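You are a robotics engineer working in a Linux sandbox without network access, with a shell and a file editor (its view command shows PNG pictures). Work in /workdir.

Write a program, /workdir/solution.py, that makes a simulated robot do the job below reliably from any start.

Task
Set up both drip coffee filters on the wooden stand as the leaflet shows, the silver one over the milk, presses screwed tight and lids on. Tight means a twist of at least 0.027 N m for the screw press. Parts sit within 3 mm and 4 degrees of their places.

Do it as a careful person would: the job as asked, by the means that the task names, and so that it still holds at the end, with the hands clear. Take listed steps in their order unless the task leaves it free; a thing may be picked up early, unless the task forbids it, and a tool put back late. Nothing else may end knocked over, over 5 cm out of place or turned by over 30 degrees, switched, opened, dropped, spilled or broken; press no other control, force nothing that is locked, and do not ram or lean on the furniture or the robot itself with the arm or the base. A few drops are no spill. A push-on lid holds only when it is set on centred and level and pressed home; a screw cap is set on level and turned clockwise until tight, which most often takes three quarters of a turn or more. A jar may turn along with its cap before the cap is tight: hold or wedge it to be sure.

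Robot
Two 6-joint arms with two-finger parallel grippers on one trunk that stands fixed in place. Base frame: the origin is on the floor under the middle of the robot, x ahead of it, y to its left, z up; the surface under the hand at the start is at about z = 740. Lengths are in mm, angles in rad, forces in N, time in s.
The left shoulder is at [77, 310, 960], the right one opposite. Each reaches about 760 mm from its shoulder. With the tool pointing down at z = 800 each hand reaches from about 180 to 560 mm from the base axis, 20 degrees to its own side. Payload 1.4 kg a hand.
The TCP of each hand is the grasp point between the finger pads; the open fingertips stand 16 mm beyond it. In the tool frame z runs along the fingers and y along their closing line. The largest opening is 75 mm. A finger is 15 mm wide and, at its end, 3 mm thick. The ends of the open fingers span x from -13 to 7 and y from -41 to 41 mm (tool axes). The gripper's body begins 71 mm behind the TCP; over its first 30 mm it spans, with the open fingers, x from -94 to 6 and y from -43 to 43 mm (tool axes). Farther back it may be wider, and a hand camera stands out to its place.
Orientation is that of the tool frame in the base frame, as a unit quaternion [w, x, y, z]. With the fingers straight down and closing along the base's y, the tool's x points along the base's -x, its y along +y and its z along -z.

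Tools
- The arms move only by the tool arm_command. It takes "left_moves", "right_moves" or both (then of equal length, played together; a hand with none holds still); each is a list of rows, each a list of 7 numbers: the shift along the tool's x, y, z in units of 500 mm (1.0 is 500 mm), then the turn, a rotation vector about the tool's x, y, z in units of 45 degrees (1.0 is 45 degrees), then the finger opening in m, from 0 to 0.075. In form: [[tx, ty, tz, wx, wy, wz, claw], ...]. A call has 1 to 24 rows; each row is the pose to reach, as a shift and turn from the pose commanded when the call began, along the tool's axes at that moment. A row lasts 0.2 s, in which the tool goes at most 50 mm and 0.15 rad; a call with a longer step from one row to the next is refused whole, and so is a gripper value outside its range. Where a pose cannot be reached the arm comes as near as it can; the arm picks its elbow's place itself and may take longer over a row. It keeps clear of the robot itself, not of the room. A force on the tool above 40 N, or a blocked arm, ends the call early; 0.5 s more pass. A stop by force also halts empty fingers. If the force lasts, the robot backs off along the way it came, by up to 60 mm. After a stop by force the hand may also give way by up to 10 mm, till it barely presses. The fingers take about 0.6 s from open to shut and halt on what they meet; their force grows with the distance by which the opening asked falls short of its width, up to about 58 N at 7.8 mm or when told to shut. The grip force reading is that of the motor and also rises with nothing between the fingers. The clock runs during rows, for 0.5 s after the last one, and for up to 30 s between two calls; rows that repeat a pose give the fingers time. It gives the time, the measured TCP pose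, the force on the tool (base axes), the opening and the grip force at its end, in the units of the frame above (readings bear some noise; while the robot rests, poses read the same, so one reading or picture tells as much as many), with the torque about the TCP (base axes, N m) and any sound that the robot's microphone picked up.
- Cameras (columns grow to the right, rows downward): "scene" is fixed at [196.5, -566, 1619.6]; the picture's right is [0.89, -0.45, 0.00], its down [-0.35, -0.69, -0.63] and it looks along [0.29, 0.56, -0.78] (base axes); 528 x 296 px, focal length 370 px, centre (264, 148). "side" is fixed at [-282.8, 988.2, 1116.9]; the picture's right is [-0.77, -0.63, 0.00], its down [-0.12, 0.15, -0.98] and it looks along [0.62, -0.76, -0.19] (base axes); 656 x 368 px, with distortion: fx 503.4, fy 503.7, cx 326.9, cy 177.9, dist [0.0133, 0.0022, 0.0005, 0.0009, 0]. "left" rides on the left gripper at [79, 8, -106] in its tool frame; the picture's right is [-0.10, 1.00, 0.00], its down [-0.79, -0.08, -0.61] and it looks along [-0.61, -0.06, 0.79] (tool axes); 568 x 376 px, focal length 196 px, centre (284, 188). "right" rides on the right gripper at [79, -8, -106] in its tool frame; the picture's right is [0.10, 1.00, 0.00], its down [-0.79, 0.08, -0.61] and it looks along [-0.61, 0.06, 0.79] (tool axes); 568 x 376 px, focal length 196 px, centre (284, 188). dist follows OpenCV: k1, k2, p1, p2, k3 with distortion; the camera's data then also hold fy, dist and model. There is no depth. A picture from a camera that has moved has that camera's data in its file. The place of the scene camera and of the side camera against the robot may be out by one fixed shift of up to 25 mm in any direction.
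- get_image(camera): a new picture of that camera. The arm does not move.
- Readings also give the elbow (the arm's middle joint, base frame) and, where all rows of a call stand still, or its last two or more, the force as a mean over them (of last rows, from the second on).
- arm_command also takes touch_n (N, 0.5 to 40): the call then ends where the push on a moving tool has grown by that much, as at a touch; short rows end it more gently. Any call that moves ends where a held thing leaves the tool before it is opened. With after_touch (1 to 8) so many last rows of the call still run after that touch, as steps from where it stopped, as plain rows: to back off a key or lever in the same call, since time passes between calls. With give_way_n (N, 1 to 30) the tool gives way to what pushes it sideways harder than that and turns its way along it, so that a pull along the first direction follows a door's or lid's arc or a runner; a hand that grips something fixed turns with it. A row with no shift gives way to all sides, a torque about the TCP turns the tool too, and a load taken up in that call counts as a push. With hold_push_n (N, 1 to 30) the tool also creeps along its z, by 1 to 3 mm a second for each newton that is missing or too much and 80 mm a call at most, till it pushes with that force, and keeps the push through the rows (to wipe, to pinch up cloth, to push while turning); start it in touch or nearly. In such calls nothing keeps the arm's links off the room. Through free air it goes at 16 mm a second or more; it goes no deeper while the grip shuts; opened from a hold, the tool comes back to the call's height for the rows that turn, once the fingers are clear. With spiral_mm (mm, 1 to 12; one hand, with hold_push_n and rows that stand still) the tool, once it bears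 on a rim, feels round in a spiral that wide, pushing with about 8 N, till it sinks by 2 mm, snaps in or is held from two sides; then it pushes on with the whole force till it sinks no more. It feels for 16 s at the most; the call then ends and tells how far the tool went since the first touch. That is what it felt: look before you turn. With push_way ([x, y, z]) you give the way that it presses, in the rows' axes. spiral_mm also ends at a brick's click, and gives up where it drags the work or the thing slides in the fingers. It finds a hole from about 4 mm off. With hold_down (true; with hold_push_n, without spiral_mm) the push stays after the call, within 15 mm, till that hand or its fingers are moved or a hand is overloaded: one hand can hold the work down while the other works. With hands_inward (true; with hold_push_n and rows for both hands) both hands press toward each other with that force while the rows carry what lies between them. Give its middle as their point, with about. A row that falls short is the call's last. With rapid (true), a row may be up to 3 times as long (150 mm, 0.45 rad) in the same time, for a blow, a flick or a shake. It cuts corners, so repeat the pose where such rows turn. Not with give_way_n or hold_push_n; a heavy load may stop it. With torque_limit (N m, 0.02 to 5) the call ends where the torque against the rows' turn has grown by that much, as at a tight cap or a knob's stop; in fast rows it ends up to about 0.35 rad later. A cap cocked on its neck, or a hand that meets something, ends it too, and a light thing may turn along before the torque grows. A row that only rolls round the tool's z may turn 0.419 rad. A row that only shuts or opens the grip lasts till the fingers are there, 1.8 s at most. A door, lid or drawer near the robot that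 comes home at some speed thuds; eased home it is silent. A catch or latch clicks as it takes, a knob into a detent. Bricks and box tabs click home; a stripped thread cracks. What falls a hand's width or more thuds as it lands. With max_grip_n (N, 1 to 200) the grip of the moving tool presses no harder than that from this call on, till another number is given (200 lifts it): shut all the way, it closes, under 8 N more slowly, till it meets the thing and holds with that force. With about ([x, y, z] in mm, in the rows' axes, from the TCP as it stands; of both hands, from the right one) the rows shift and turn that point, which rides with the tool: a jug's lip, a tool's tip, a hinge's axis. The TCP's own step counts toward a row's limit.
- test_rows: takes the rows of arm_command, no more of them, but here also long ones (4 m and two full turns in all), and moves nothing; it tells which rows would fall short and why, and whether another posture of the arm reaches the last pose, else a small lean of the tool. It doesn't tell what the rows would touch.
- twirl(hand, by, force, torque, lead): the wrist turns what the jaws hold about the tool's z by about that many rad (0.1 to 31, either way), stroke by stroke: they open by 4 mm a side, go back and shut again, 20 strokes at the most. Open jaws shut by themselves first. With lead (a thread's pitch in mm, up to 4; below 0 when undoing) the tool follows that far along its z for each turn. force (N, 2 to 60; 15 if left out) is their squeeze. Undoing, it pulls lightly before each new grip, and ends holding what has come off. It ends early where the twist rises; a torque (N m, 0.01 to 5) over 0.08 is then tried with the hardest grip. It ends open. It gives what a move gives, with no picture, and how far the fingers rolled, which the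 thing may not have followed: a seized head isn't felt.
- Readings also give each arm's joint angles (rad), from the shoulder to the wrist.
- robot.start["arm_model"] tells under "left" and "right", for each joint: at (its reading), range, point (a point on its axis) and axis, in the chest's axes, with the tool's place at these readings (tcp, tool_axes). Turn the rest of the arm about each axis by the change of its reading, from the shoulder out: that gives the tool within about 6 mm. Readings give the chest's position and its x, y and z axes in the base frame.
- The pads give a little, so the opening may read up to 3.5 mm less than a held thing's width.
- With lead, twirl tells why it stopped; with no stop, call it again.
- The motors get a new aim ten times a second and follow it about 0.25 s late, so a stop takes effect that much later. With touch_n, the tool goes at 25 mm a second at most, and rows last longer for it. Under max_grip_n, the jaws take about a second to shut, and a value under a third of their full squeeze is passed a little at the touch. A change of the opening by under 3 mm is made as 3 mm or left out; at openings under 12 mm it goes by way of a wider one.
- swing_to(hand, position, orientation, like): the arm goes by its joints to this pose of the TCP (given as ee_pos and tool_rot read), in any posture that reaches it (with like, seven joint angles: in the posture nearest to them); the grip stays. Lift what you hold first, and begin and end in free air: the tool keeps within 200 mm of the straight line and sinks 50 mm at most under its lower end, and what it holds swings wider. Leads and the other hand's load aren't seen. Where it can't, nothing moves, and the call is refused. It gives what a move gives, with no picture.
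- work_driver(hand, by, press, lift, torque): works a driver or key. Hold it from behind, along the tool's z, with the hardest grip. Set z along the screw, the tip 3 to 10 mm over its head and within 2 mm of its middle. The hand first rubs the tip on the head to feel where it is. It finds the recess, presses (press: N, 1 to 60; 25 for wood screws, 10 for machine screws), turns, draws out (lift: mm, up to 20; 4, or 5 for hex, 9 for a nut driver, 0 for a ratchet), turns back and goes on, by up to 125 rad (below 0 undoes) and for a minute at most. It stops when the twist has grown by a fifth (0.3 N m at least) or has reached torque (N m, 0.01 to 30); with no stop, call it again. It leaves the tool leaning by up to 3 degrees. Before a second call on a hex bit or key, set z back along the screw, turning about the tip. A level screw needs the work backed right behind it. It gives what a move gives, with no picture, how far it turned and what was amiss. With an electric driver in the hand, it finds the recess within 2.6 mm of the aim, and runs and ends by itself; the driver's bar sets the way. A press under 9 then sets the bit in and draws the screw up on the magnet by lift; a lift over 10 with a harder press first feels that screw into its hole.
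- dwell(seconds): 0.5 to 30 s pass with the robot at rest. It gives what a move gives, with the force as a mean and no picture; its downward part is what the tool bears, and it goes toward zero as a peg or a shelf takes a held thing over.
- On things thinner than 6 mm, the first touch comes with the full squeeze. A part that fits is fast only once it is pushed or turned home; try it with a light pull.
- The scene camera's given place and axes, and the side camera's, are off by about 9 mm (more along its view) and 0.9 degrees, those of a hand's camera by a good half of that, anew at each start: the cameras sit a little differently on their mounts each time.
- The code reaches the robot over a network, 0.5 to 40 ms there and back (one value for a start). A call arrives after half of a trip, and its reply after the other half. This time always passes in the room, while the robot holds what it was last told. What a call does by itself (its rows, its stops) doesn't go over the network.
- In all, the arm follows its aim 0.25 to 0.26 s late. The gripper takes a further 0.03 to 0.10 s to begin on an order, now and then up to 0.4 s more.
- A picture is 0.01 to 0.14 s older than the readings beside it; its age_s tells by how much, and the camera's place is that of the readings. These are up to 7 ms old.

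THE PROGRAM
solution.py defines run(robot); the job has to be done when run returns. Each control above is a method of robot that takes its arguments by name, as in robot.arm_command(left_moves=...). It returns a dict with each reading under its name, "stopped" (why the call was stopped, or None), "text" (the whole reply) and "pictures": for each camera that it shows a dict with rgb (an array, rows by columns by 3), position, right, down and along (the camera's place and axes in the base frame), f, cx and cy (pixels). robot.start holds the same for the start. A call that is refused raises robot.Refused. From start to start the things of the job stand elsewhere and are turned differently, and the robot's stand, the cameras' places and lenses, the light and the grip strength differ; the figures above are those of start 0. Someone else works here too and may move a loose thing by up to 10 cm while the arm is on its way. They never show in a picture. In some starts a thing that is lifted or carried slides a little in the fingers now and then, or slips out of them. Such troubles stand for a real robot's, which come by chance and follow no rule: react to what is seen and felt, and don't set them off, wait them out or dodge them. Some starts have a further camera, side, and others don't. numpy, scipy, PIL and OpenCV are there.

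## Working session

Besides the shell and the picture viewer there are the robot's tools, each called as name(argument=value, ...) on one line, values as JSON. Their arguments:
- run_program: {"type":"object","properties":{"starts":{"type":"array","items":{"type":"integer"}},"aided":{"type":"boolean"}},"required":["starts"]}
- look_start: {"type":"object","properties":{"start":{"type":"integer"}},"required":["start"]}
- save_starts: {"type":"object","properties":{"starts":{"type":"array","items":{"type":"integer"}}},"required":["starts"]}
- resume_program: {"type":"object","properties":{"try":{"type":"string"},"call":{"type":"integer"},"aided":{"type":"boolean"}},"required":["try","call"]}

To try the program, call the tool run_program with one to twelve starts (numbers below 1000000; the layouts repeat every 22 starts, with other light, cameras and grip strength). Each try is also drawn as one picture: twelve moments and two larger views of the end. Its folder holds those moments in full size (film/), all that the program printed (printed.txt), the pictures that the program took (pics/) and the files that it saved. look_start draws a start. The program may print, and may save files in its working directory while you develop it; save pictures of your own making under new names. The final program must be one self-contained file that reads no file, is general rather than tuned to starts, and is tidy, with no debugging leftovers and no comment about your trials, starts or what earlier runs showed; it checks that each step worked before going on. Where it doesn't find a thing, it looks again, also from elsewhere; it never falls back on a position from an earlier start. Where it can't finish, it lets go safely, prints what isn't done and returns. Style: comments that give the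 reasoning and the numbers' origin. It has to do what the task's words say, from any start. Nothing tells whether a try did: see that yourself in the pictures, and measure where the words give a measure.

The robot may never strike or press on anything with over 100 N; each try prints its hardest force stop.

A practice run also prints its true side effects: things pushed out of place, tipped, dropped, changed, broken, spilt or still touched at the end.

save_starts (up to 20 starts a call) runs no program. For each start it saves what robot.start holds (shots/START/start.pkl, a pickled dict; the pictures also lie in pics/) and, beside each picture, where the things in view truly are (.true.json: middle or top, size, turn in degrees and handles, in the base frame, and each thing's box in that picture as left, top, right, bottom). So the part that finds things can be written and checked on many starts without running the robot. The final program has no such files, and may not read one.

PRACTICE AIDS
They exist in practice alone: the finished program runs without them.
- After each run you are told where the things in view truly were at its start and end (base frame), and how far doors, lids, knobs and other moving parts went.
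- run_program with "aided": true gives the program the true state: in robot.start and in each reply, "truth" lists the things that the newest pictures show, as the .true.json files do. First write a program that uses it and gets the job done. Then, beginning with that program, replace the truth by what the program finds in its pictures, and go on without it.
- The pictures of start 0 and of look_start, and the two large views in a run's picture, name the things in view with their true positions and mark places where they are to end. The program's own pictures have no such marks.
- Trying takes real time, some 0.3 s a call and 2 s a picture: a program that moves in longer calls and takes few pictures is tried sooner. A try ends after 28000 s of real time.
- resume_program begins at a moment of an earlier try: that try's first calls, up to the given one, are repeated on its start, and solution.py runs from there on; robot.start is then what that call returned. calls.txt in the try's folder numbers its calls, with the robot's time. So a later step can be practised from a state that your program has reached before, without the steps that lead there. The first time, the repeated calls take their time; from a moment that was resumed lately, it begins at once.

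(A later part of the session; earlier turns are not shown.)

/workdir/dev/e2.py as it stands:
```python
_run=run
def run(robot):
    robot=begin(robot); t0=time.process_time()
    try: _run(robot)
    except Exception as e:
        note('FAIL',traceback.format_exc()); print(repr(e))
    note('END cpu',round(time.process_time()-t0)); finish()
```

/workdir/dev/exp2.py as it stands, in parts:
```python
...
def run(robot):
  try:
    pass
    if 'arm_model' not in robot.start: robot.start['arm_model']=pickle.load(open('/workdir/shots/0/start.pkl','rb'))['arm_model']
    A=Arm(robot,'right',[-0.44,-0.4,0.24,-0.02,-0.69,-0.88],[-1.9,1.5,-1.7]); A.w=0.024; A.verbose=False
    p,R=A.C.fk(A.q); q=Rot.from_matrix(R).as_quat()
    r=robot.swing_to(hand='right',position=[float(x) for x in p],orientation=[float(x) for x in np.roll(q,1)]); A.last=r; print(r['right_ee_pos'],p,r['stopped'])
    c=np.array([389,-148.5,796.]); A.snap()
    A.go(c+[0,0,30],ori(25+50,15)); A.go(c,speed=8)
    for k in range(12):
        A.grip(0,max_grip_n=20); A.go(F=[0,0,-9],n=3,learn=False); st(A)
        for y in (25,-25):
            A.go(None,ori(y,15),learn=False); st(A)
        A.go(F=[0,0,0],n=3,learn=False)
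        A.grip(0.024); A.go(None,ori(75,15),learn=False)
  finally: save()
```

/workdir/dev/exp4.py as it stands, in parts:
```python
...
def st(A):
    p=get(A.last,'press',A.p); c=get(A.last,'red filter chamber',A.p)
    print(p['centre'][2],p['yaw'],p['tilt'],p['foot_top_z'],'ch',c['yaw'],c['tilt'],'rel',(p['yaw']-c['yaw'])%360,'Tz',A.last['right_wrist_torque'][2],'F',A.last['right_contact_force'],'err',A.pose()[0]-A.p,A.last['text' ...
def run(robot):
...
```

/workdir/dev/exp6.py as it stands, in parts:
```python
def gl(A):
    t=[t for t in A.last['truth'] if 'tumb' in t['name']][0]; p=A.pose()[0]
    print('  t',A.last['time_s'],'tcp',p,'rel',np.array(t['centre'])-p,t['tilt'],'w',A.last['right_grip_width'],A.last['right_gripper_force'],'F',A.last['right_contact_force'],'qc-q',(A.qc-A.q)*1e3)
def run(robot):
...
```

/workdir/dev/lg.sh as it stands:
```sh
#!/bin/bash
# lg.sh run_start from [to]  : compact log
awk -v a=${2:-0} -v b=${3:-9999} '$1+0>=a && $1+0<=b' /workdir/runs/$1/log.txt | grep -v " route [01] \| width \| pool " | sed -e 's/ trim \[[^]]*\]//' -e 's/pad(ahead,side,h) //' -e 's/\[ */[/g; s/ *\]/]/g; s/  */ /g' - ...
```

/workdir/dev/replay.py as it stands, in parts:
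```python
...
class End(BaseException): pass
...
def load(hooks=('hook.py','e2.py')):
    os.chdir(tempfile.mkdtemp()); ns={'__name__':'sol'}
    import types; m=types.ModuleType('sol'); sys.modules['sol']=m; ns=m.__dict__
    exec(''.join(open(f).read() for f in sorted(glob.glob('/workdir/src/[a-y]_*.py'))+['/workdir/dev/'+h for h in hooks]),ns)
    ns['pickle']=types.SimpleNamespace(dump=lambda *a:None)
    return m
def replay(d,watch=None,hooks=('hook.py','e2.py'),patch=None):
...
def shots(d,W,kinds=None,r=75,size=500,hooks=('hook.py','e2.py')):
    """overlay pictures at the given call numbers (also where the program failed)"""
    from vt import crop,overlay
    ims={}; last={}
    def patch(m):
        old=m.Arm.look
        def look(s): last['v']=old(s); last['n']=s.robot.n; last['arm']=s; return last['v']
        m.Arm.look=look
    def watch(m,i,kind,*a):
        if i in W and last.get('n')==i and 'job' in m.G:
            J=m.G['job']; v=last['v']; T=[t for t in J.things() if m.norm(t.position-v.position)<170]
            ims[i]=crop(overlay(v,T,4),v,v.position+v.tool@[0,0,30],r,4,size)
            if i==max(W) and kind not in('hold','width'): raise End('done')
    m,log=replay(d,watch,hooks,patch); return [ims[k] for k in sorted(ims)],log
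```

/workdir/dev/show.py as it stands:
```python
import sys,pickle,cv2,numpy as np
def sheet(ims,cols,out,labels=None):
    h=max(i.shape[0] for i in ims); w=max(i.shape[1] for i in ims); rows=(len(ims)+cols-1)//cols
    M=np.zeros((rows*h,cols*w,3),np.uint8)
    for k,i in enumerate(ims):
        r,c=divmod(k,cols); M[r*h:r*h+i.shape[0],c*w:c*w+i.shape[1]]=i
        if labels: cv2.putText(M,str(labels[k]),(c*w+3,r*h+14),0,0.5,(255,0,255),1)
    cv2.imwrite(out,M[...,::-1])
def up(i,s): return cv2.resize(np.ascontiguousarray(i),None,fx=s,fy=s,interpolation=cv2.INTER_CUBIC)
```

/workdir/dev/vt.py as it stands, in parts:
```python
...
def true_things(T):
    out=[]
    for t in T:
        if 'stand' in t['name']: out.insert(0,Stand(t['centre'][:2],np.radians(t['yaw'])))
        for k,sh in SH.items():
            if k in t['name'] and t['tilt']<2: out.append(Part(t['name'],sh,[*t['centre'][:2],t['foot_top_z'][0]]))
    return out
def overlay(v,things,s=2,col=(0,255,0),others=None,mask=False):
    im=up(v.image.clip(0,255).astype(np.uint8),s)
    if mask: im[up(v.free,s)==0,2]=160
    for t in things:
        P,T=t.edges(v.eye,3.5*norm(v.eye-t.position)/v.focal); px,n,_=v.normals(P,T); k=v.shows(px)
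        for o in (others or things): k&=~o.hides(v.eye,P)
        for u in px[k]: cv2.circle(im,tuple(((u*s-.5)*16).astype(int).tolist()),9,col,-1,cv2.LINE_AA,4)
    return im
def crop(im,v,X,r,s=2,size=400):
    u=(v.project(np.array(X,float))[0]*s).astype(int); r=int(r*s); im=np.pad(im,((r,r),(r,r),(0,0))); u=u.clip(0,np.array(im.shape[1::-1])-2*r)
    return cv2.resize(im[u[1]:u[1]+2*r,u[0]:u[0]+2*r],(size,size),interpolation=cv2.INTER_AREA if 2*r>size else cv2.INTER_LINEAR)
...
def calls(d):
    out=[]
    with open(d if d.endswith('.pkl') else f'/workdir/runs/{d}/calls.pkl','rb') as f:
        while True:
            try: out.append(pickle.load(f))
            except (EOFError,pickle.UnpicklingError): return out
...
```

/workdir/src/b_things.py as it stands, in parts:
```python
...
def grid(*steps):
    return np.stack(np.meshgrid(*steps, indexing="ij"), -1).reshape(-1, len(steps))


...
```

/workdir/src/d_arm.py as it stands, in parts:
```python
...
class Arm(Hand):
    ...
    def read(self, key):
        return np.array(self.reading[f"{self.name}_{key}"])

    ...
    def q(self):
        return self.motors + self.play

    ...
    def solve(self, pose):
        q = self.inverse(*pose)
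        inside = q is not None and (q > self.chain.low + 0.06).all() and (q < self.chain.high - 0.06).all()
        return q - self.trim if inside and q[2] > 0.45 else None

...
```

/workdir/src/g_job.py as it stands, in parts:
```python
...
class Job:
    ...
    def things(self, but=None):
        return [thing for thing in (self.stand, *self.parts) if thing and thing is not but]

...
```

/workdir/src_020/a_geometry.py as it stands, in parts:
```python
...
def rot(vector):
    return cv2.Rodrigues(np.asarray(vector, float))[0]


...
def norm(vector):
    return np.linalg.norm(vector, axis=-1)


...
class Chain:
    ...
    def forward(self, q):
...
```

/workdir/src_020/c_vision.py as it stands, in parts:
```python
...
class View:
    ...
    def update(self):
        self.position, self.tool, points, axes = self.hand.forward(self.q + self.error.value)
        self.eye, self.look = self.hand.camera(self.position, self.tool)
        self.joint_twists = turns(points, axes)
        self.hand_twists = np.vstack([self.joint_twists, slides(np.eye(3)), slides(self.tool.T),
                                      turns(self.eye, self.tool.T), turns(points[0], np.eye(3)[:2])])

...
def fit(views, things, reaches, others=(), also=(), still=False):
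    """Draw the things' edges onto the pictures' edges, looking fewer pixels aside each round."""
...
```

View /workdir/pics/a.png

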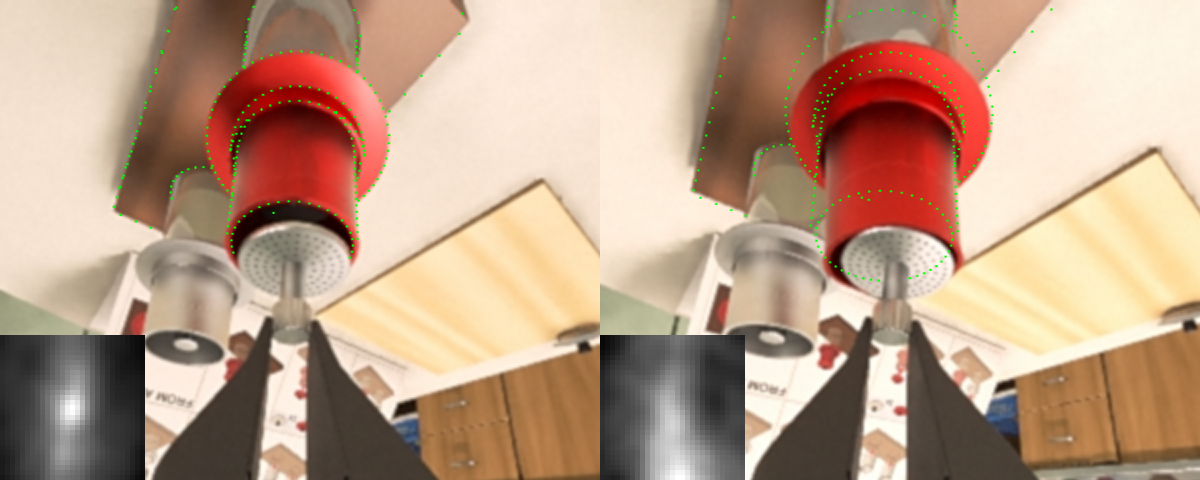

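```bash
cd /workdir/dev && python - <<'E'
from replay import *
import vt,cv2,numpy as np,copy
from show import *
ims=[]
def patch(m):
    old=m.register
    def reg(view,things,others,owners,span=14):
        n=m.G['r'].n
        if n==704:
            view.error.spread[:]=0.1
            old(view,things,others,owners,28); m.fit([view],things,(6,4,3,2,2),others,also=[view])
            print(view.error.value*1e3,[round(t.agreement,2) for t in things],[t.error.value[:2] for t in things])
            ims.append(vt.overlay(view,things,2,others=things+others+view.others)[:480,280:880])
            raise End('x')
        old(view,things,others,owners,span)
    m.register=reg
replay('024_start2',patch=patch)
sheet(ims,1,'/workdir/pics/a.png')
C=vt.calls('024_start2')
for i in (701,703,705,706,707): r=C[i][2]; print(i,r['time_s'],r['right_ee_pos'],r['right_joint angles'],r['right_contact_force'],r['right_wrist_torque'])
for i in (702,704): p=C[i][2]['pictures']['right']; print(p['position'],p['along'])
print(np.array(C[703][1]['right_moves'])[:,:6]*[500,500,500,785,785,785])
E
```

```text
Setback: the knob of the silver filter's press isn't between the pads.
[ -7.8   8.6  31.9 -30.  -19.9  -5.7] [0.32, 0.84, 0.47, 0.58] [array([ 0., -0.]), array([-0. ,  0.4]), array([-0.9, -0.3]), array([0.2, 0.5])]
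x
701 962.7 [486.9, -15.9, 942.2] [0.585, 0.602, 0.0, 1.243, 0.733, 1.566, 0.014] [-1.0, -0.9, -0.8] [0.0, 0.0, 0.0]
703 964.9 [495.5, -6.5, 934.6] [0.585, 0.602, 0.0, 1.295, 0.621, 1.548, 0.024] [0.7, 1.5, 4.1] [0.08, 0.04, -0.02]
705 967.2 [495.7, -2.6, 934.1] [0.59, 0.543, 0.0, 1.429, 0.466, 1.545, 0.01] [-0.5, -0.4, 3.6] [0.08, 0.06, -0.02]
706 967.9 [495.7, -2.0, 934.6] [0.59, 0.543, 0.0, 1.429, 0.463, 1.541, 0.021] [-0.6, -0.5, 0.5] [0.01, 0.01, 0.0]
707 968.8 [495.5, -1.7, 934.8] [0.59, 0.543, 0.0, 1.429, 0.463, 1.543, 0.019] [-0.9, -0.9, -0.8] [-0.01, 0.0, 0.0]
[387.6 -90.2 989.6] [ 0.8  0.6 -0.3]
[394.7 -83.1 974.3] [ 0.8  0.6 -0.3]
[[ -0.5   1.8   3.2 -10.4  -7.1   2. ]
 [  1.    1.8   5.3 -10.4  -7.1   2. ]
 [  6.4   1.8  12.7 -10.2   5.    2. ]
 [  8.3   1.7  15.5 -10.2   5.    2. ]
 [ 10.1   1.7  18.  -10.2   5.    2. ]
 [ 11.6   1.7  20.1 -10.2   5.    2. ]
 [ 12.6   1.7  21.6 -10.2   5.    2. ]
 [ 12.6   1.7  21.6 -10.2   5.    2. ]]
```

```bash
cd /workdir/dev && python - <<'E'
from replay import *
import vt,cv2,numpy as np,copy
from show import *
ims=[]; Q={}
def patch(m):
    old=m.register
    def reg(view,things,others,owners,span=14):
        n=m.G['r'].n; Q[n]=view.q.copy()
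        if n==704:
            e=view.error.value.copy(); q1=view.q.copy(); res=[]
            for a,b in m.grid(np.arange(-0.06,0.061,0.01),np.arange(-0.12,0.121,0.01)):
                view.error.value[:]=e+[0,0,a,b,0,0]; view.update(); m.fit([view],things,(2,),others,still=True); res.append((np.mean([t.agreement for t in things]),a,b))
            res.sort(reverse=True); print(np.round(res[:5],3).tolist())
            view.error.value[:]=e+[0,0,*res[0][1:],0,0]; view.error.spread[:]=0.05; view.update(); m.fit([view],things,(4,3,2,2),others,also=[view])
            print(view.error.value*1e3,[round(t.agreement,2) for t in things],[t.error.value[:2] for t in things])
            ims.append(vt.overlay(view,things,2,others=things+others+view.others)[:480,280:880])
            raise End('x')
        old(view,things,others,owners,span)
    m.register=reg
replay('024_start2',patch=patch)
sheet(ims,1,'/workdir/pics/a.png')
E
```

```text
Setback: the knob of the silver filter's press isn't between the pads.
[[0.463, 0.01, -0.01], [0.46, 0.0, -0.01], [0.454, 0.06, -0.07], [0.451, 0.03, -0.04], [0.443, 0.05, -0.06]]
[ -9.7  -2.4  21.6 -25.2 -27.5  -3.4] [0.57, 0.83, 0.4, 0.45] [array([-0., -0.]), array([-0.2,  0.4]), array([0.2, 0.6]), array([0.2, 0.3])]
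x
```

View /workdir/pics/a.png

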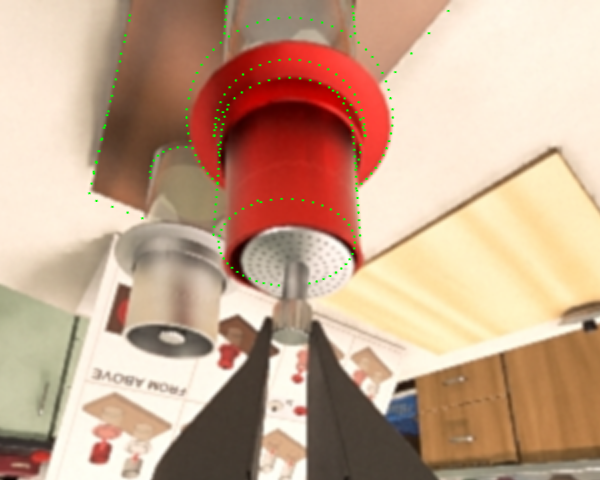

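```bash
cd /workdir/dev && python - <<'E'
import vt
C=vt.calls('024_start2')
for i in (702,704,709):
    print(i,[(t['name'][-9:],t['centre'],t['tilt']) for t in C[i][2]['truth'] if 'size' in t and abs(t['centre'][0]-495)<35 and abs(t['centre'][1]+20)<40])
E
cd /workdir; grep -h " seat rel" runs/024_start*/log.txt runs/020*/log.txt runs/019*/log.txt | sed -e 's/\[ */[/g; s/ *\]/]/g; s/  */ /g' | awk '$7+0>17 && $7+0<25.5 {print $1,$5,$6,$7,$8,$9,$10,$11,$12,$(NF-2),$(NF-1),$NF}' | head -30
```

```text
702 [('e tumbler', [490.0, -22.0, 792.0], 0), ('er saucer', [491.0, -21.0, 835.0], 0), ('r chamber', [492.0, -21.0, 861.0], 0), ('rew press', [492.0, -19.0, 910.0], 0)]
704 [('e tumbler', [492.0, -20.0, 794.0], 5), ('er saucer', [496.0, -15.0, 837.0], 5), ('r chamber', [498.0, -12.0, 864.0], 7), ('rew press', [501.0, -7.0, 902.0], 5)]
709 [('e tumbler', [490.0, -23.0, 792.0], 0), ('er saucer', [491.0, -23.0, 835.0], 0), ('r chamber', [491.0, -24.0, 861.0], 0), ('rew press', [485.0, -7.0, 889.0], 52)]
57 [-1.7 0.3 20.4] true [-2.3 0.6 19.] t2.3/2 [-0.5 -0.6 -0.4]
200 [0.4 1. 20.1] true [-1.7 1. 17.] t3.8/4 [0.4 -0.1 0.]
442 [2.3 -0.1 20.7] true [1.4 -0.1 20.] t0.8/1 [0.5 -0.4 0.9]
201 [-0.2 0. 18.8] true [0. 0. 18.] t1.3/1 [-1.5 0.9 -0.6]
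427 [-0.3 -0. 19.3] true [-1.4 -0.3 19.] t0.8/1 [0. -0.5 1.]
61 [3. 1.3 17.7] true [3.7 1.9 16.] t0.3/1 [0.3 -0.5 -0.3]
239 [1. 0.2 21.4] true [-0.9 0.5 21.] t0.6/1 [0.2 -0.5 1.4]
704 [10.6 3.9 22.5] true [5.2 2.7 28.] t1.7/5 [0.7 1.5 4.1]
378 [1.3 0.5 20.9] true [0. 0. 20.] t2.5/4 [-0.4 0. 1.1]
670 [0.5 0.2 19.] true [0.7 -0.7 19.] t1.2/0 [-0.4 0.7 -0.3]
79 [3.1 0. 17.4] true [2.4 0.2 17.] t1.0/0 [-1.4 -0.6 -0.4]
198 [-0.1 -1.1 18.2] true [1.3 -0.5 17.] t1.5/1 [-2.7 1.4 -1.1]
489 [0.7 0.4 20.2] true [0.5 0.8 19.] t1.0/0 [-1.4 0.4 -0.5]
59 [2.6 0.8 18.9] true [2.6 0.3 18.] t0.5/1 [-0.3 1.6 -0.8]
```

```bash
cd /workdir/dev && cat > t21.py <<'E'
from replay import *
import numpy as np,sys,io,contextlib
N=[];D=[]
def patch(m):
    old=m.Arm.nudge; mv=m.Arm.move
    def nudge(s,point,way):
        q=s.q+s.trim; pts,ax=s.forward(q)[2:]; st=np.linalg.solve(np.cross(ax,point-pts)[3:5,:2].T,way[:2]); q0=s.motors
        old(s,point,way); N.append(np.r_[st,(s.motors-q0)[[3,4,0,1,2]],s.droop[3:5]]*1e3)
    def move(s,*stops,**k):
        p0=s.pose; mv(s,*stops,**k)
        if k.get('speed')==4:
            Y=m.rot(m.UP*np.arctan2(-p0[1][0,1],p0[1][1,1])); f=lambda p:p[0]+p[1]@s.hold[0]
            D.append((s.held.shape.name[:2],((f(s.pose)-f(stops[0]))@Y).round(1).tolist(),round(float(s.read('contact_force')[2]),1)))
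    m.Arm.nudge=nudge; m.Arm.move=move
for d in sys.argv[1:]:
    with contextlib.redirect_stdout(io.StringIO()): replay(d,patch=patch)
N=np.array(N)
for j in (0,1):
    o=N[np.argsort(abs(N[:,j]))]; print('j',3+j,' '.join('%.0f>%.0f'%(abs(r[j]),r[2+j]*np.sign(r[j])) for r in o))
print('others rms',N[:,4:7].std(0))
for k in ('gl','sa','ch','pr','li'): print(k,' '.join('%s F%s'%(str(d[1]).replace(' ',''),d[2]) for d in D if d[0]==k))
E
time python t21.py 024_start0 024_start2 024_start3 024_start13
```

```text
j 3 0>3 0>1 1>3 1>0 1>10 1>5 2>4 2>5 2>0 2>0 2>4 2>1 3>-1 3>2 3>2 4>4 4>7 4>1 4>5 4>2 4>11 4>2 4>-2 4>9 4>0 4>11 4>2 4>0 4>7 4>6 5>2 5>-0 5>14 5>6 5>11 5>7 5>9 5>-3 6>2 6>1 6>7 6>21 7>2 7>5 7>0 7>5 8>7 8>10 8>11 9>15 9>5 11>18 12>8 13>16 14>14 15>12
j 4 1>3 1>0 1>0 2>1 2>-0 2>7 2>8 2>-0 2>-0 2>3 3>0 3>11 3>9 3>4 4>5 4>0 4>9 4>10 4>10 5>0 5>2 5>-0 5>7 5>8 5>11 5>7 5>4 5>7 5>6 5>9 6>4 6>3 6>5 6>10 6>7 6>5 6>7 6>9 6>5 6>7 6>9 6>4 7>10 7>12 8>8 8>10 8>12 9>11 10>10 11>9 11>10 12>0 13>9 13>0 13>14 16>0
others rms [2.4 1.2 3.6]
gl [0.8,-1.0,2.7] F-0.8 [0.9,0.2,3.8] F3.2 [1.5,0.1,9.7] F2.7 [0.6,0.2,9.5] F2.6 [0.7,0.0,10.0] F2.4 [-0.3,0.2,4.8] F-1.1 [0.8,-0.1,1.9] F1.9 [-0.3,0.1,1.8] F-0.1 [0.9,0.1,4.4] F1.8 [1.0,0.1,2.8] F-1.4 [1.3,-0.1,1.8] F0.3
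sa [1.4,-1.1,2.7] F0.0 [0.3,-0.3,2.2] F2.3 [0.6,-0.0,3.0] F1.3 [1.2,0.2,2.7] F1.0 [1.2,-0.1,3.6] F1.0 [2.4,0.1,3.9] F2.6 [2.4,0.1,4.9] F2.3 [1.6,-0.0,1.8] F2.6
ch [0.1,-0.2,2.1] F0.7 [2.4,0.2,3.2] F1.5 [0.8,-0.0,4.9] F0.8 [2.0,-0.0,3.0] F2.4 [1.2,0.1,3.3] F1.7 [4.0,-0.1,9.1] F2.6 [7.2,-0.0,10.0] F1.4 [1.6,0.0,3.3] F3.0 [2.3,0.1,3.3] F1.4 [1.2,-0.1,2.6] F2.1
pr [0.9,-0.2,1.1] F0.0 [0.6,-0.0,0.9] F0.9 [8.6,-0.4,11.1] F2.8 [-0.7,-0.1,1.0] F1.4 [14.9,4.4,10.7] F4.1 [6.6,-0.0,10.1] F1.7 [1.0,0.1,3.3] F1.1 [0.0,-0.3,-0.3] F-0.3 [0.1,0.3,0.4] F-0.6 [0.3,-0.2,0.3] F1.0
li [5.3,0.0,3.5] F3.9 [4.6,0.5,1.7] F2.0
real	4m36.934s
user	4m34.839s
sys	0m3.324s
```

```bash
cd /workdir && W=118 dev/lg.sh 024_start0 66 112 | grep -v " sight "; python - <<'E'
import pickle,numpy as np,glob,re
np.set_printoptions(precision=1,suppress=True)
for f in sorted(glob.glob('runs/024*/data.pkl')):
    D=pickle.load(open(f,'rb'))
    for sh in ('glass','saucer','chamber','press','lid'):
        for side in (1,-1):
            e=[np.r_[d['mine'][:2],-d['way'][2]]-d['true'] for d in D if d['kind']=='seat' and d['shape']==sh and d['side']==side and d['true'] is not None and 2<d['true'][2]-{'glass':10,'saucer':6,'chamber':9,'press':31,'lid':4}[sh]+3<12]
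            if e: print(sh[:2],side,np.median(e,0),len(e),end=' | ')
    print()
E
```

```text
66 109s route -19 1
72 117s grasp miss [-0.9 -0.7 -1.3]
76 122s hold a0.79 [-0.9 -0. 56.7] tilt 34.7 0.0 [0.4 4.3 3.6] t0/1
79 129s hold a0.81 [-1.1 0.3 56.3] tilt 34.5 -0.1 [0.9 -0.6 1.9] t0/0
79 129s seat rel [-0.3 0.1 38.1] true [-1. -0. 37.] t0.5/0 a 0.69 F [-0.4 -0.9 -0.8]
81 131s hold a0.78 [-0.4 0.2 55.8] tilt 33.9 0.0 [0.6 -1.1 2.4] t0/1
81 131s seat rel [1. -0.4 15.1] true [0.5 -0.1 14.] t0.3/1 a 0.73 F [-0.9 -0.4 -1.2]
83 133s hold a0.61 [-0.3 0.2 55.7] tilt 33.9 0.1 [0.5 -0.3 2.3] t0/1
83 133s seat rel [1.7 -0.3 1.6] true [1.9 -0.2 -0.] t0.6/1 a 0.73 F [-2.1 0.9 3.2]
87 138s seated rel [0.3 -0.2 0.9] true [1.9 -0.2 -0.] t0.2/0 a 0.70 0.84 F [0.1 0. -1.]
87 138s plan red saucer [(0.8, 1.2, 'left', 40), (0.1, 10.4, 'left', 30), (inf, 0.2, 'right', 30)]
87 138s route -6 1
93 146s grasp miss [-1. 0.5 -0.1]
97 150s hold a0.81 [-1.1 -0. 15.4] tilt 39.9 0.1 [1.6 1.5 1.7] t0/0
100 157s hold a0.78 [-2. 0.3 15.8] tilt 39.8 0.1 [1. 0.8 2.6] t0/0
100 157s seat rel [0.1 -1. 30.9] true [-1.6 -1.2 30.] t0.1/0 a 0.77 0.73 F [0. 0.2 0.5]
102 159s hold a0.79 [-2.2 0.5 15.9] tilt 40.1 0.2 [2.8 2.3 2.1] t0/1
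102 159s seat rel [-0.5 -0.3 10.7] true [-2.2 -0.4 10.] t0.3/1 a 0.77 0.74 F [-0.2 0.8 -0.8]
104 160s hold a0.77 [-2.2 0.5 15.9] tilt 40.0 0.3 [1. 0.8 1.5] t0/0
104 160s seat rel [1.3 -0.3 0.6] true [0. 0. 0.] t0.3/0 a 0.77 0.81 F [-1.6 0.8 0.]
108 165s seated rel [0.8 -0.1 1.1] true [-0.8 -0.6 0.] t0.7/0 a 0.73 0.83 0.81 F [0.9 -0.5 -1.]
108 165s plan silver saucer [(0.1, 0.2, 'right', 30), (0.1, 0.2, 'right', 30), (inf, 0.2, 'left', 30)]
108 165s route -38 1
109 170s route -40 1
gl 1 [ 0.5 -0.3  1.1] 1 | gl -1 [0.9 0.3 1.3] 1 | sa 1 [ 0.1 -0.7  1.4] 3 | sa -1 [1.7 0.  0.7] 1 | ch 1 [-0.5  0.6  0.9] 1 | ch -1 [-1.1 -0.2  1.2] 2 | pr 1 [ 0.1 -0.5 -0.2] 3 | pr -1 [ 2.4 -0.7  2.7] 3 | 
gl 1 [ 2.   0.  -0.1] 2 | gl -1 [ 0.8 -0.6  0.5] 1 | sa 1 [1.1 0.  1.9] 2 | sa -1 [ 1.6 -0.6  0.8] 2 | ch 1 [-0.9  0.3  0.7] 2 | ch -1 [-0.7  0.6  1. ] 1 | pr 1 [-0.7  0.   0.9] 2 | pr -1 [-0.3  0.5  0.4] 4 | li 1 [ 0.7 -0.4  2.4] 2 | li -1 [2.6 0.1 1.7] 2 | 
gl 1 [-0.5 -0.6  1.1] 6 | gl -1 [ 0.9 -0.7  0.5] 1 | sa 1 [-0.2  0.3  1.4] 4 | sa -1 [0.1 0.2 1.8] 2 | ch 1 [-1.5 -0.2  3.5] 2 | ch -1 [-1.5 -0.1  1.2] 2 | pr 1 [0.2 0.4 0.3] 5 | pr -1 [ 0.3 -0.1 -0.1] 8 | 
gl 1 [-0.  -0.3  1.2] 3 | gl -1 [-1.8  0.9  1.8] 2 | sa 1 [ 0.7 -0.1  3. ] 3 | sa -1 [1.1 0.6 1.6] 1 | ch 1 [-0.5  0.7  1.3] 3 | ch -1 [-0.9  0.1  0.9] 1 | pr 1 [ 6.6 -0.2  1.3] 9 | pr -1 [-0.4  0.4  0. ] 2 | 
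```

```bash
cd /workdir && W=112 dev/lg.sh 024_start2 50 80 | grep -v " sight \|route"; echo; W=125 dev/lg.sh 024_start3 345 384 | grep -v " sight \|route"; W=125 dev/lg.sh 024_start0 425 447 | grep -v " sight \|route"
```

```text
52 86s hold a0.83 [1.8 -0.1 57.1] tilt 50.1 0.1 [1.1 2.9 4.4] t0/1
54 91s hold a0.78 [3.4 0.1 58.8] tilt 50.6 0.1 [0.2 1. 4.7] t0/0
54 91s seat rel [2.2 -3.1 34.1] true [2.6 -2.2 33.] t0.1/0 a 0.78 F [-0.5 0. -0.9]
56 93s hold a0.79 [3.6 0.2 58.9] tilt 50.7 -0.0 [1. 1.5 4.4] t0/0
56 93s seat rel [0.2 0.6 15.1] true [0.6 1.3 14.] t0.2/0 a 0.61 F [0. 0.2 -1.8]
58 95s hold a0.75 [3.4 0.3 58.9] tilt 50.8 0.1 [0.4 0.9 3.8] t0/0
58 95s seat rel [-0.3 -0.9 8.3] true [1.9 0.9 7.] t0.3/0 a 0.58 F [-2.8 1.2 2.7]
61 98s hold a0.79 [3.4 0.5 58.9] tilt 51.2 -0.1 [0.3 2. 4.1] t0/1
61 98s seat rel [3. 1.3 17.7] true [3.7 1.9 16.] t0.3/1 a 0.64 F [0.3 -0.5 -0.3]
63 99s hold a0.78 [3.5 0.4 58.8] tilt 51.5 -0.0 [0.9 0.6 5.] t0/0
63 99s seat rel [0.7 -0.2 16.1] true [1.1 0.4 15.] t0.4/0 a 0.62 F [0.1 -0.3 -1.3]
65 101s hold a0.78 [3.5 0.4 58.8] tilt 51.4 -0.0 [0.8 1.6 3.8] t0/0
65 101s seat rel [0.5 -0.3 8.1] true [1.9 0.9 7.] t0.4/0 a 0.56 F [-4.2 2.8 2.6]
68 104s hold a0.76 [3.4 0.4 58.9] tilt 51.5 -0.1 [0.5 0.2 5.3] t0/0
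68 104s seat rel [0.4 2. 10.4] true [1. 2.6 10.] t0.1/0 a 0.61 F [1.9 0.1 -2.2]
70 105s hold a0.79 [3.5 0.5 58.9] tilt 51.1 -0.1 [1.3 1.4 4.9] t0/0
70 105s seat rel [-1.3 0.4 9.5] true [-0.3 0.8 9.] t0.5/0 a 0.55 F [-0.6 -0.1 -1.9]
72 106s hold a0.79 [3.4 0.5 58.8] tilt 51.3 -0.1 [1.1 1.3 4.3] t0/1
72 106s seat rel [1.1 -1.2 11.4] true [1.6 -0.4 10.] t0.5/1 a 0.61 F [0.2 -0.4 -1.8]
74 108s hold a0.77 [3.5 0.5 58.9] tilt 51.4 -0.1 [1. 1. 5.4] t0/0
74 108s seat rel [0.8 -0.7 11.1] true [1.1 0.4 10.] t0.4/0 a 0.59 F [0.5 -0.4 -2.7]
76 109s hold a0.80 [3.4 0.4 58.9] tilt 51.4 -0.0 [0.7 2.1 4.2] t0/1
76 109s seat rel [1.6 -0.5 9.3] true [2.5 0.1 8.] t0.4/1 a 0.61 F [-2.3 2.2 2.4]
79 112s hold a0.76 [3.5 0.4 58.8] tilt 51.7 0.0 [1.3 0.6 5.2] t0/0
79 112s seat rel [-1.2 0.8 8.9] true [-1.6 1.2 8.] t0.1/0 a 0.61 F [0.7 -0.3 -2.1]

347 498s grasp miss [-0.9 1.9 -1.4]
351 502s hold a0.65 [-0.6 -0.1 28.6] tilt 45.0 0.1 [7.7 4.2 3.1] t2/0
354 509s hold a0.66 [-1.8 -0.8 30.8] tilt 47.3 0.2 [5.6 -1. 2.8] t0/3
354 509s seat rel [0. -0.5 56.4] true [-4.9 -1.2 55.] t0.3/3 a 0.00 0.00 0.64 0.79 F [-0.1 0.2 1.3]
356 511s hold a0.66 [-1. -1.1 30.2] tilt 47.5 0.4 [5.3 -0.9 2.3] t0/3
356 511s seat rel [1.1 -0.9 37.5] true [-4. -0.8 36.] t0.3/3 a 0.97 0.79 0.64 0.75 F [0.6 0.1 -0.3]
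358 512s hold a0.69 [-1.2 -1. 30.4] tilt 47.3 0.3 [6.9 -1.8 2.6] t0/3
358 512s seat rel [1.1 0.4 35.3] true [-5.8 0.6 34.] t0.2/3 a 0.77 0.74 0.67 0.79 F [-0.3 -0.6 -0.2]
360 513s hold a0.67 [-2.6 -0.8 30.9] tilt 47.0 0.3 [7.2 -1.4 2.4] t0/3
360 513s seat rel [1.2 0.4 35.1] true [-5.8 0.6 34.] t0.2/3 a 0.71 0.72 0.65 0.80 F [0.6 0. 0.4]
362 514s hold a0.67 [-2.8 -0.8 31.] tilt 47.0 0.4 [7. -1.8 2.3] t0/3
362 514s seat rel [1.4 0.3 35.] true [-5.8 0.6 34.] t0.3/3 a 0.73 0.81 0.66 0.78 F [0.8 -0.2 0.3]
365 517s hold a0.69 [-2.9 -0.6 31.1] tilt 46.8 0.3 [7. -1.7 3.1] t0/3
365 517s seat rel [0. -1.1 35.8] true [-7.2 -1.2 35.] t0.1/3 a 0.67 0.87 0.65 0.76 F [1.2 -0.2 -0.9]
367 518s hold a0.70 [-2.7 -0.4 31.1] tilt 46.9 0.2 [6.7 -1.6 3.] t0/3
367 518s seat rel [-0.1 0.2 35.8] true [-6.7 0.1 35.] t0.3/3 a 0.64 0.85 0.66 0.79 F [0.2 -0.3 0.6]
369 520s hold a0.69 [-2.8 -0.5 31.] tilt 46.9 0.2 [6. -2.3 2.2] t1/4
369 520s seat rel [4.5 -0.6 30.5] true [-2.7 0.9 28.] t1.1/4 a 0.79 0.71 0.63 0.80 F [0.3 0.3 1.7]
372 523s hold a0.78 [0. 0.4 30.2] tilt 48.0 0.0 [2. -0.5 2.5] t2/5
372 523s seat rel [-2.4 -0.4 35.] true [-3.6 0.5 33.] t2.8/5 a 0.98 0.96 0.62 0.83 F [0.6 -0.5 -0.5]
374 524s hold a0.74 [3.2 0.2 31.2] tilt 51.1 -0.9 [1.4 -1.8 2.7] t2/4
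374 524s seat rel [-1.3 1.2 36.3] true [-2.2 2.3 34.] t2.8/4 a 0.94 0.00 0.67 0.81 F [1.2 -0.9 0.4]
376 525s hold a0.74 [3.3 0. 31.1] tilt 51.4 -0.8 [1.4 -0.8 3.1] t2/4
376 525s seat rel [-0.7 -0.1 37.5] true [-1.3 0.5 36.] t3.0/4 a 0.00 0.00 0.70 0.78 F [0.6 -0.3 0.1]
378 528s hold a0.60 [4.1 -0.1 30.8] tilt 52.0 -0.8 [2.1 0.7 2.1] t2/4
378 528s seat rel [1.3 0.5 20.9] true [0. 0. 20.] t2.5/4 a 0.39 0.70 0.66 0.76 F [-0.4 0. 1.1]
383 534s seated rel [-0.7 0.1 0.6] true [0. 0. 0.] t0.0/0 a 0.00 0.00 0.67 0.77 0.77 F [0.7 -0.8 -0.3]
383 534s screw 110.0 -25.517456782062062 35 left
427 713s grasp miss [-0.4 -0.4 -0.7]
431 718s hold a0.85 [-0.5 0.1 29.3] tilt 44.4 -0.1 [0.5 3.6 4.8] t0/0
434 726s hold a0.90 [-0.1 0.4 29.1] tilt 44.4 -0.2 [0.3 -0.6 2.3] t0/0
434 726s seat rel [0.8 -0.1 53.3] true [0. 0. 54.] t0.5/0 a 0.68 0.81 0.67 0.86 F [-0.1 -0.1 -0.6]
436 728s hold a0.93 [-0.4 0.4 29.1] tilt 44.5 -0.1 [1.3 -0.1 1.9] t0/1
436 728s seat rel [0.6 -1.3 37.4] true [-0.1 -1.4 37.] t0.6/1 a 0.63 0.89 0.70 0.86 F [-0.6 1.3 -0.4]
438 729s hold a0.93 [-0. 0.4 29.1] tilt 44.4 -0.1 [1.1 0.1 2.9] t0/0
438 729s seat rel [-1.5 0.9 36.7] true [-1.3 1.5 37.] t0.1/0 a 0.63 0.88 0.71 0.82 F [2.5 -0.8 -0.1]
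440 731s hold a0.92 [0.1 0.4 29.] tilt 44.5 -0.1 [0.3 -0.7 2.8] t0/0
440 731s seat rel [0.1 -0.5 37.8] true [0. 0. 38.] t0.5/0 a 0.64 0.91 0.71 0.86 F [0.8 -1.8 -1.]
442 733s hold a0.83 [0. 0.4 29.] tilt 44.5 -0.1 [1.7 0.3 2.2] t0/1
442 733s seat rel [2.3 -0.1 20.7] true [1.4 -0.1 20.] t0.8/1 a 0.63 0.87 0.73 0.85 F [0.5 -0.4 0.9]
447 740s seated rel [-0.5 -0.2 0.8] true [0. 0. -0.] t2.2/0 a 0.67 0.84 0.75 0.87 0.78 F [0.5 0.1 -0.6]
447 740s screw 150 38.5488052730461 5 right
```

```bash
cd /workdir/dev && W=125 ./lg.sh 024_start3 340 351 && python - <<'E'
from replay import *
from show import *
a,log=shots('024_start3',[347,351,356,362,372,378],size=400,r=55)
sheet(a,3,'/workdir/pics/a.png',[347,351,356,362,372,378])
E
```

```text
341 486s seated rel [1.3 0.9 0.9] true [0. 0. -0.] t0.5/0 a 0.62 0.88 0.74 0.84 F [-0.8 1. -1.5]
341 486s surveyed [-1.9 0.4 -0.] t0/0 [-0.8 1.6 0.] t0/0 [2.4 -1.5 0.5] t0/0 [-0.6 -0. 0.5] t0/0 [0.4 -0.2 -0.] t0/0 [0.7 -0.
341 486s plan silver press [(1.1, 1.7, 'left', 45), (1.1, 1.7, 'left', 45), (7.8, 0.7, 'left', 35)]
341 486s route -14 1
343 494s sight a0.74 [3.5 1.7 1.] t0/0
345 496s sight a0.72 [4.6 1.9 1.] t0/0
347 498s sight a0.67 [4.7 1.9 1.4] t0/0
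347 498s grasp miss [-0.9 1.9 -1.4]
351 502s hold a0.65 [-0.6 -0.1 28.6] tilt 45.0 0.1 [7.7 4.2 3.1] t2/0
351 502s route 3 5
Setback: the red filter's saucer isn't where it was.
Setback: the red filter's chamber doesn't sit right.
done
```

View /workdir/pics/a.png

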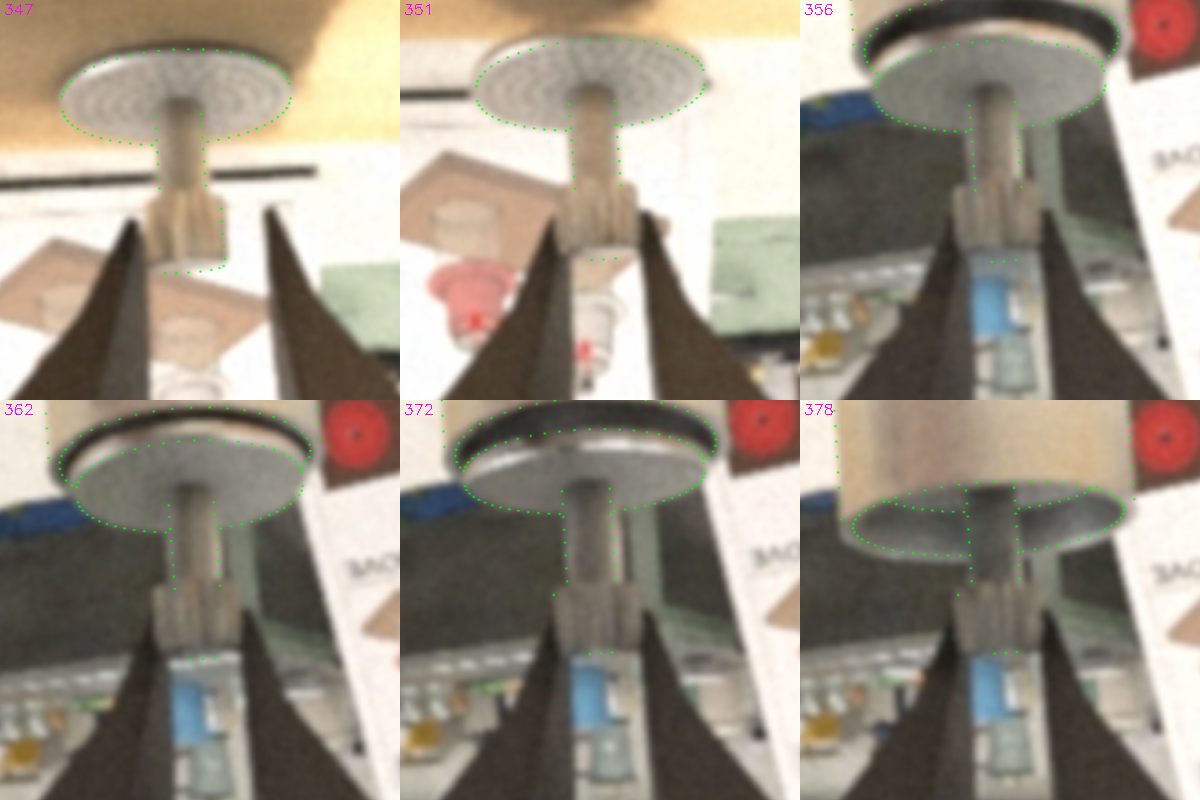

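```bash
cd /workdir/dev && python - <<'E'
from replay import *
from show import *
import vt
W=[609,618,626,633,637,642,646,650,655]
ims={}; last={}
def patch(m):
    old=m.Arm.look
    def look(s): last['v']=old(s); last['n']=s.robot.n; return last['v']
    m.Arm.look=look
def watch(m,i,kind,*a):
    if i in W and last.get('n')==i and kind in('sight','hold','seat','seated'):
        J=m.G['job']; v=last['v']; T=[t for t in J.things() if m.norm(t.position-a[1].position)<70]
        ims[i]=vt.crop(vt.overlay(v,T,4),v,a[1].position+[0,0,10],58,4,400)
replay('024_start13',watch,patch=patch)
sheet([ims[k] for k in W],3,'/workdir/pics/a.png',W)
print([ (t['name'],t['size'],t['foot_top_z']) for t in vt.calls('024_start13')[655][2]['truth'] if 'size' in t and ('lid' in t['name'] or 'press' in t['name'] or 'chamber' in t['name'])])
E
```

```text
Both filters are set up.
[('silver filter chamber', [52.0, 52.0, 52.0], [835.0, 887.0]), ('silver filter lid', [58.0, 58.0, 25.0], [881.0, 906.0]), ('red filter chamber', [52.0, 52.0, 52.0], [835.0, 887.0]), ('red filter lid', [58.0, 58.0, 25.0], [881.0, 906.0]), ('screw press', [44.0, 44.0, 33.0], [852.0, 885.0]), ('screw press', [44.0, 44.0, 33.0], [852.0, 885.0])]
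```

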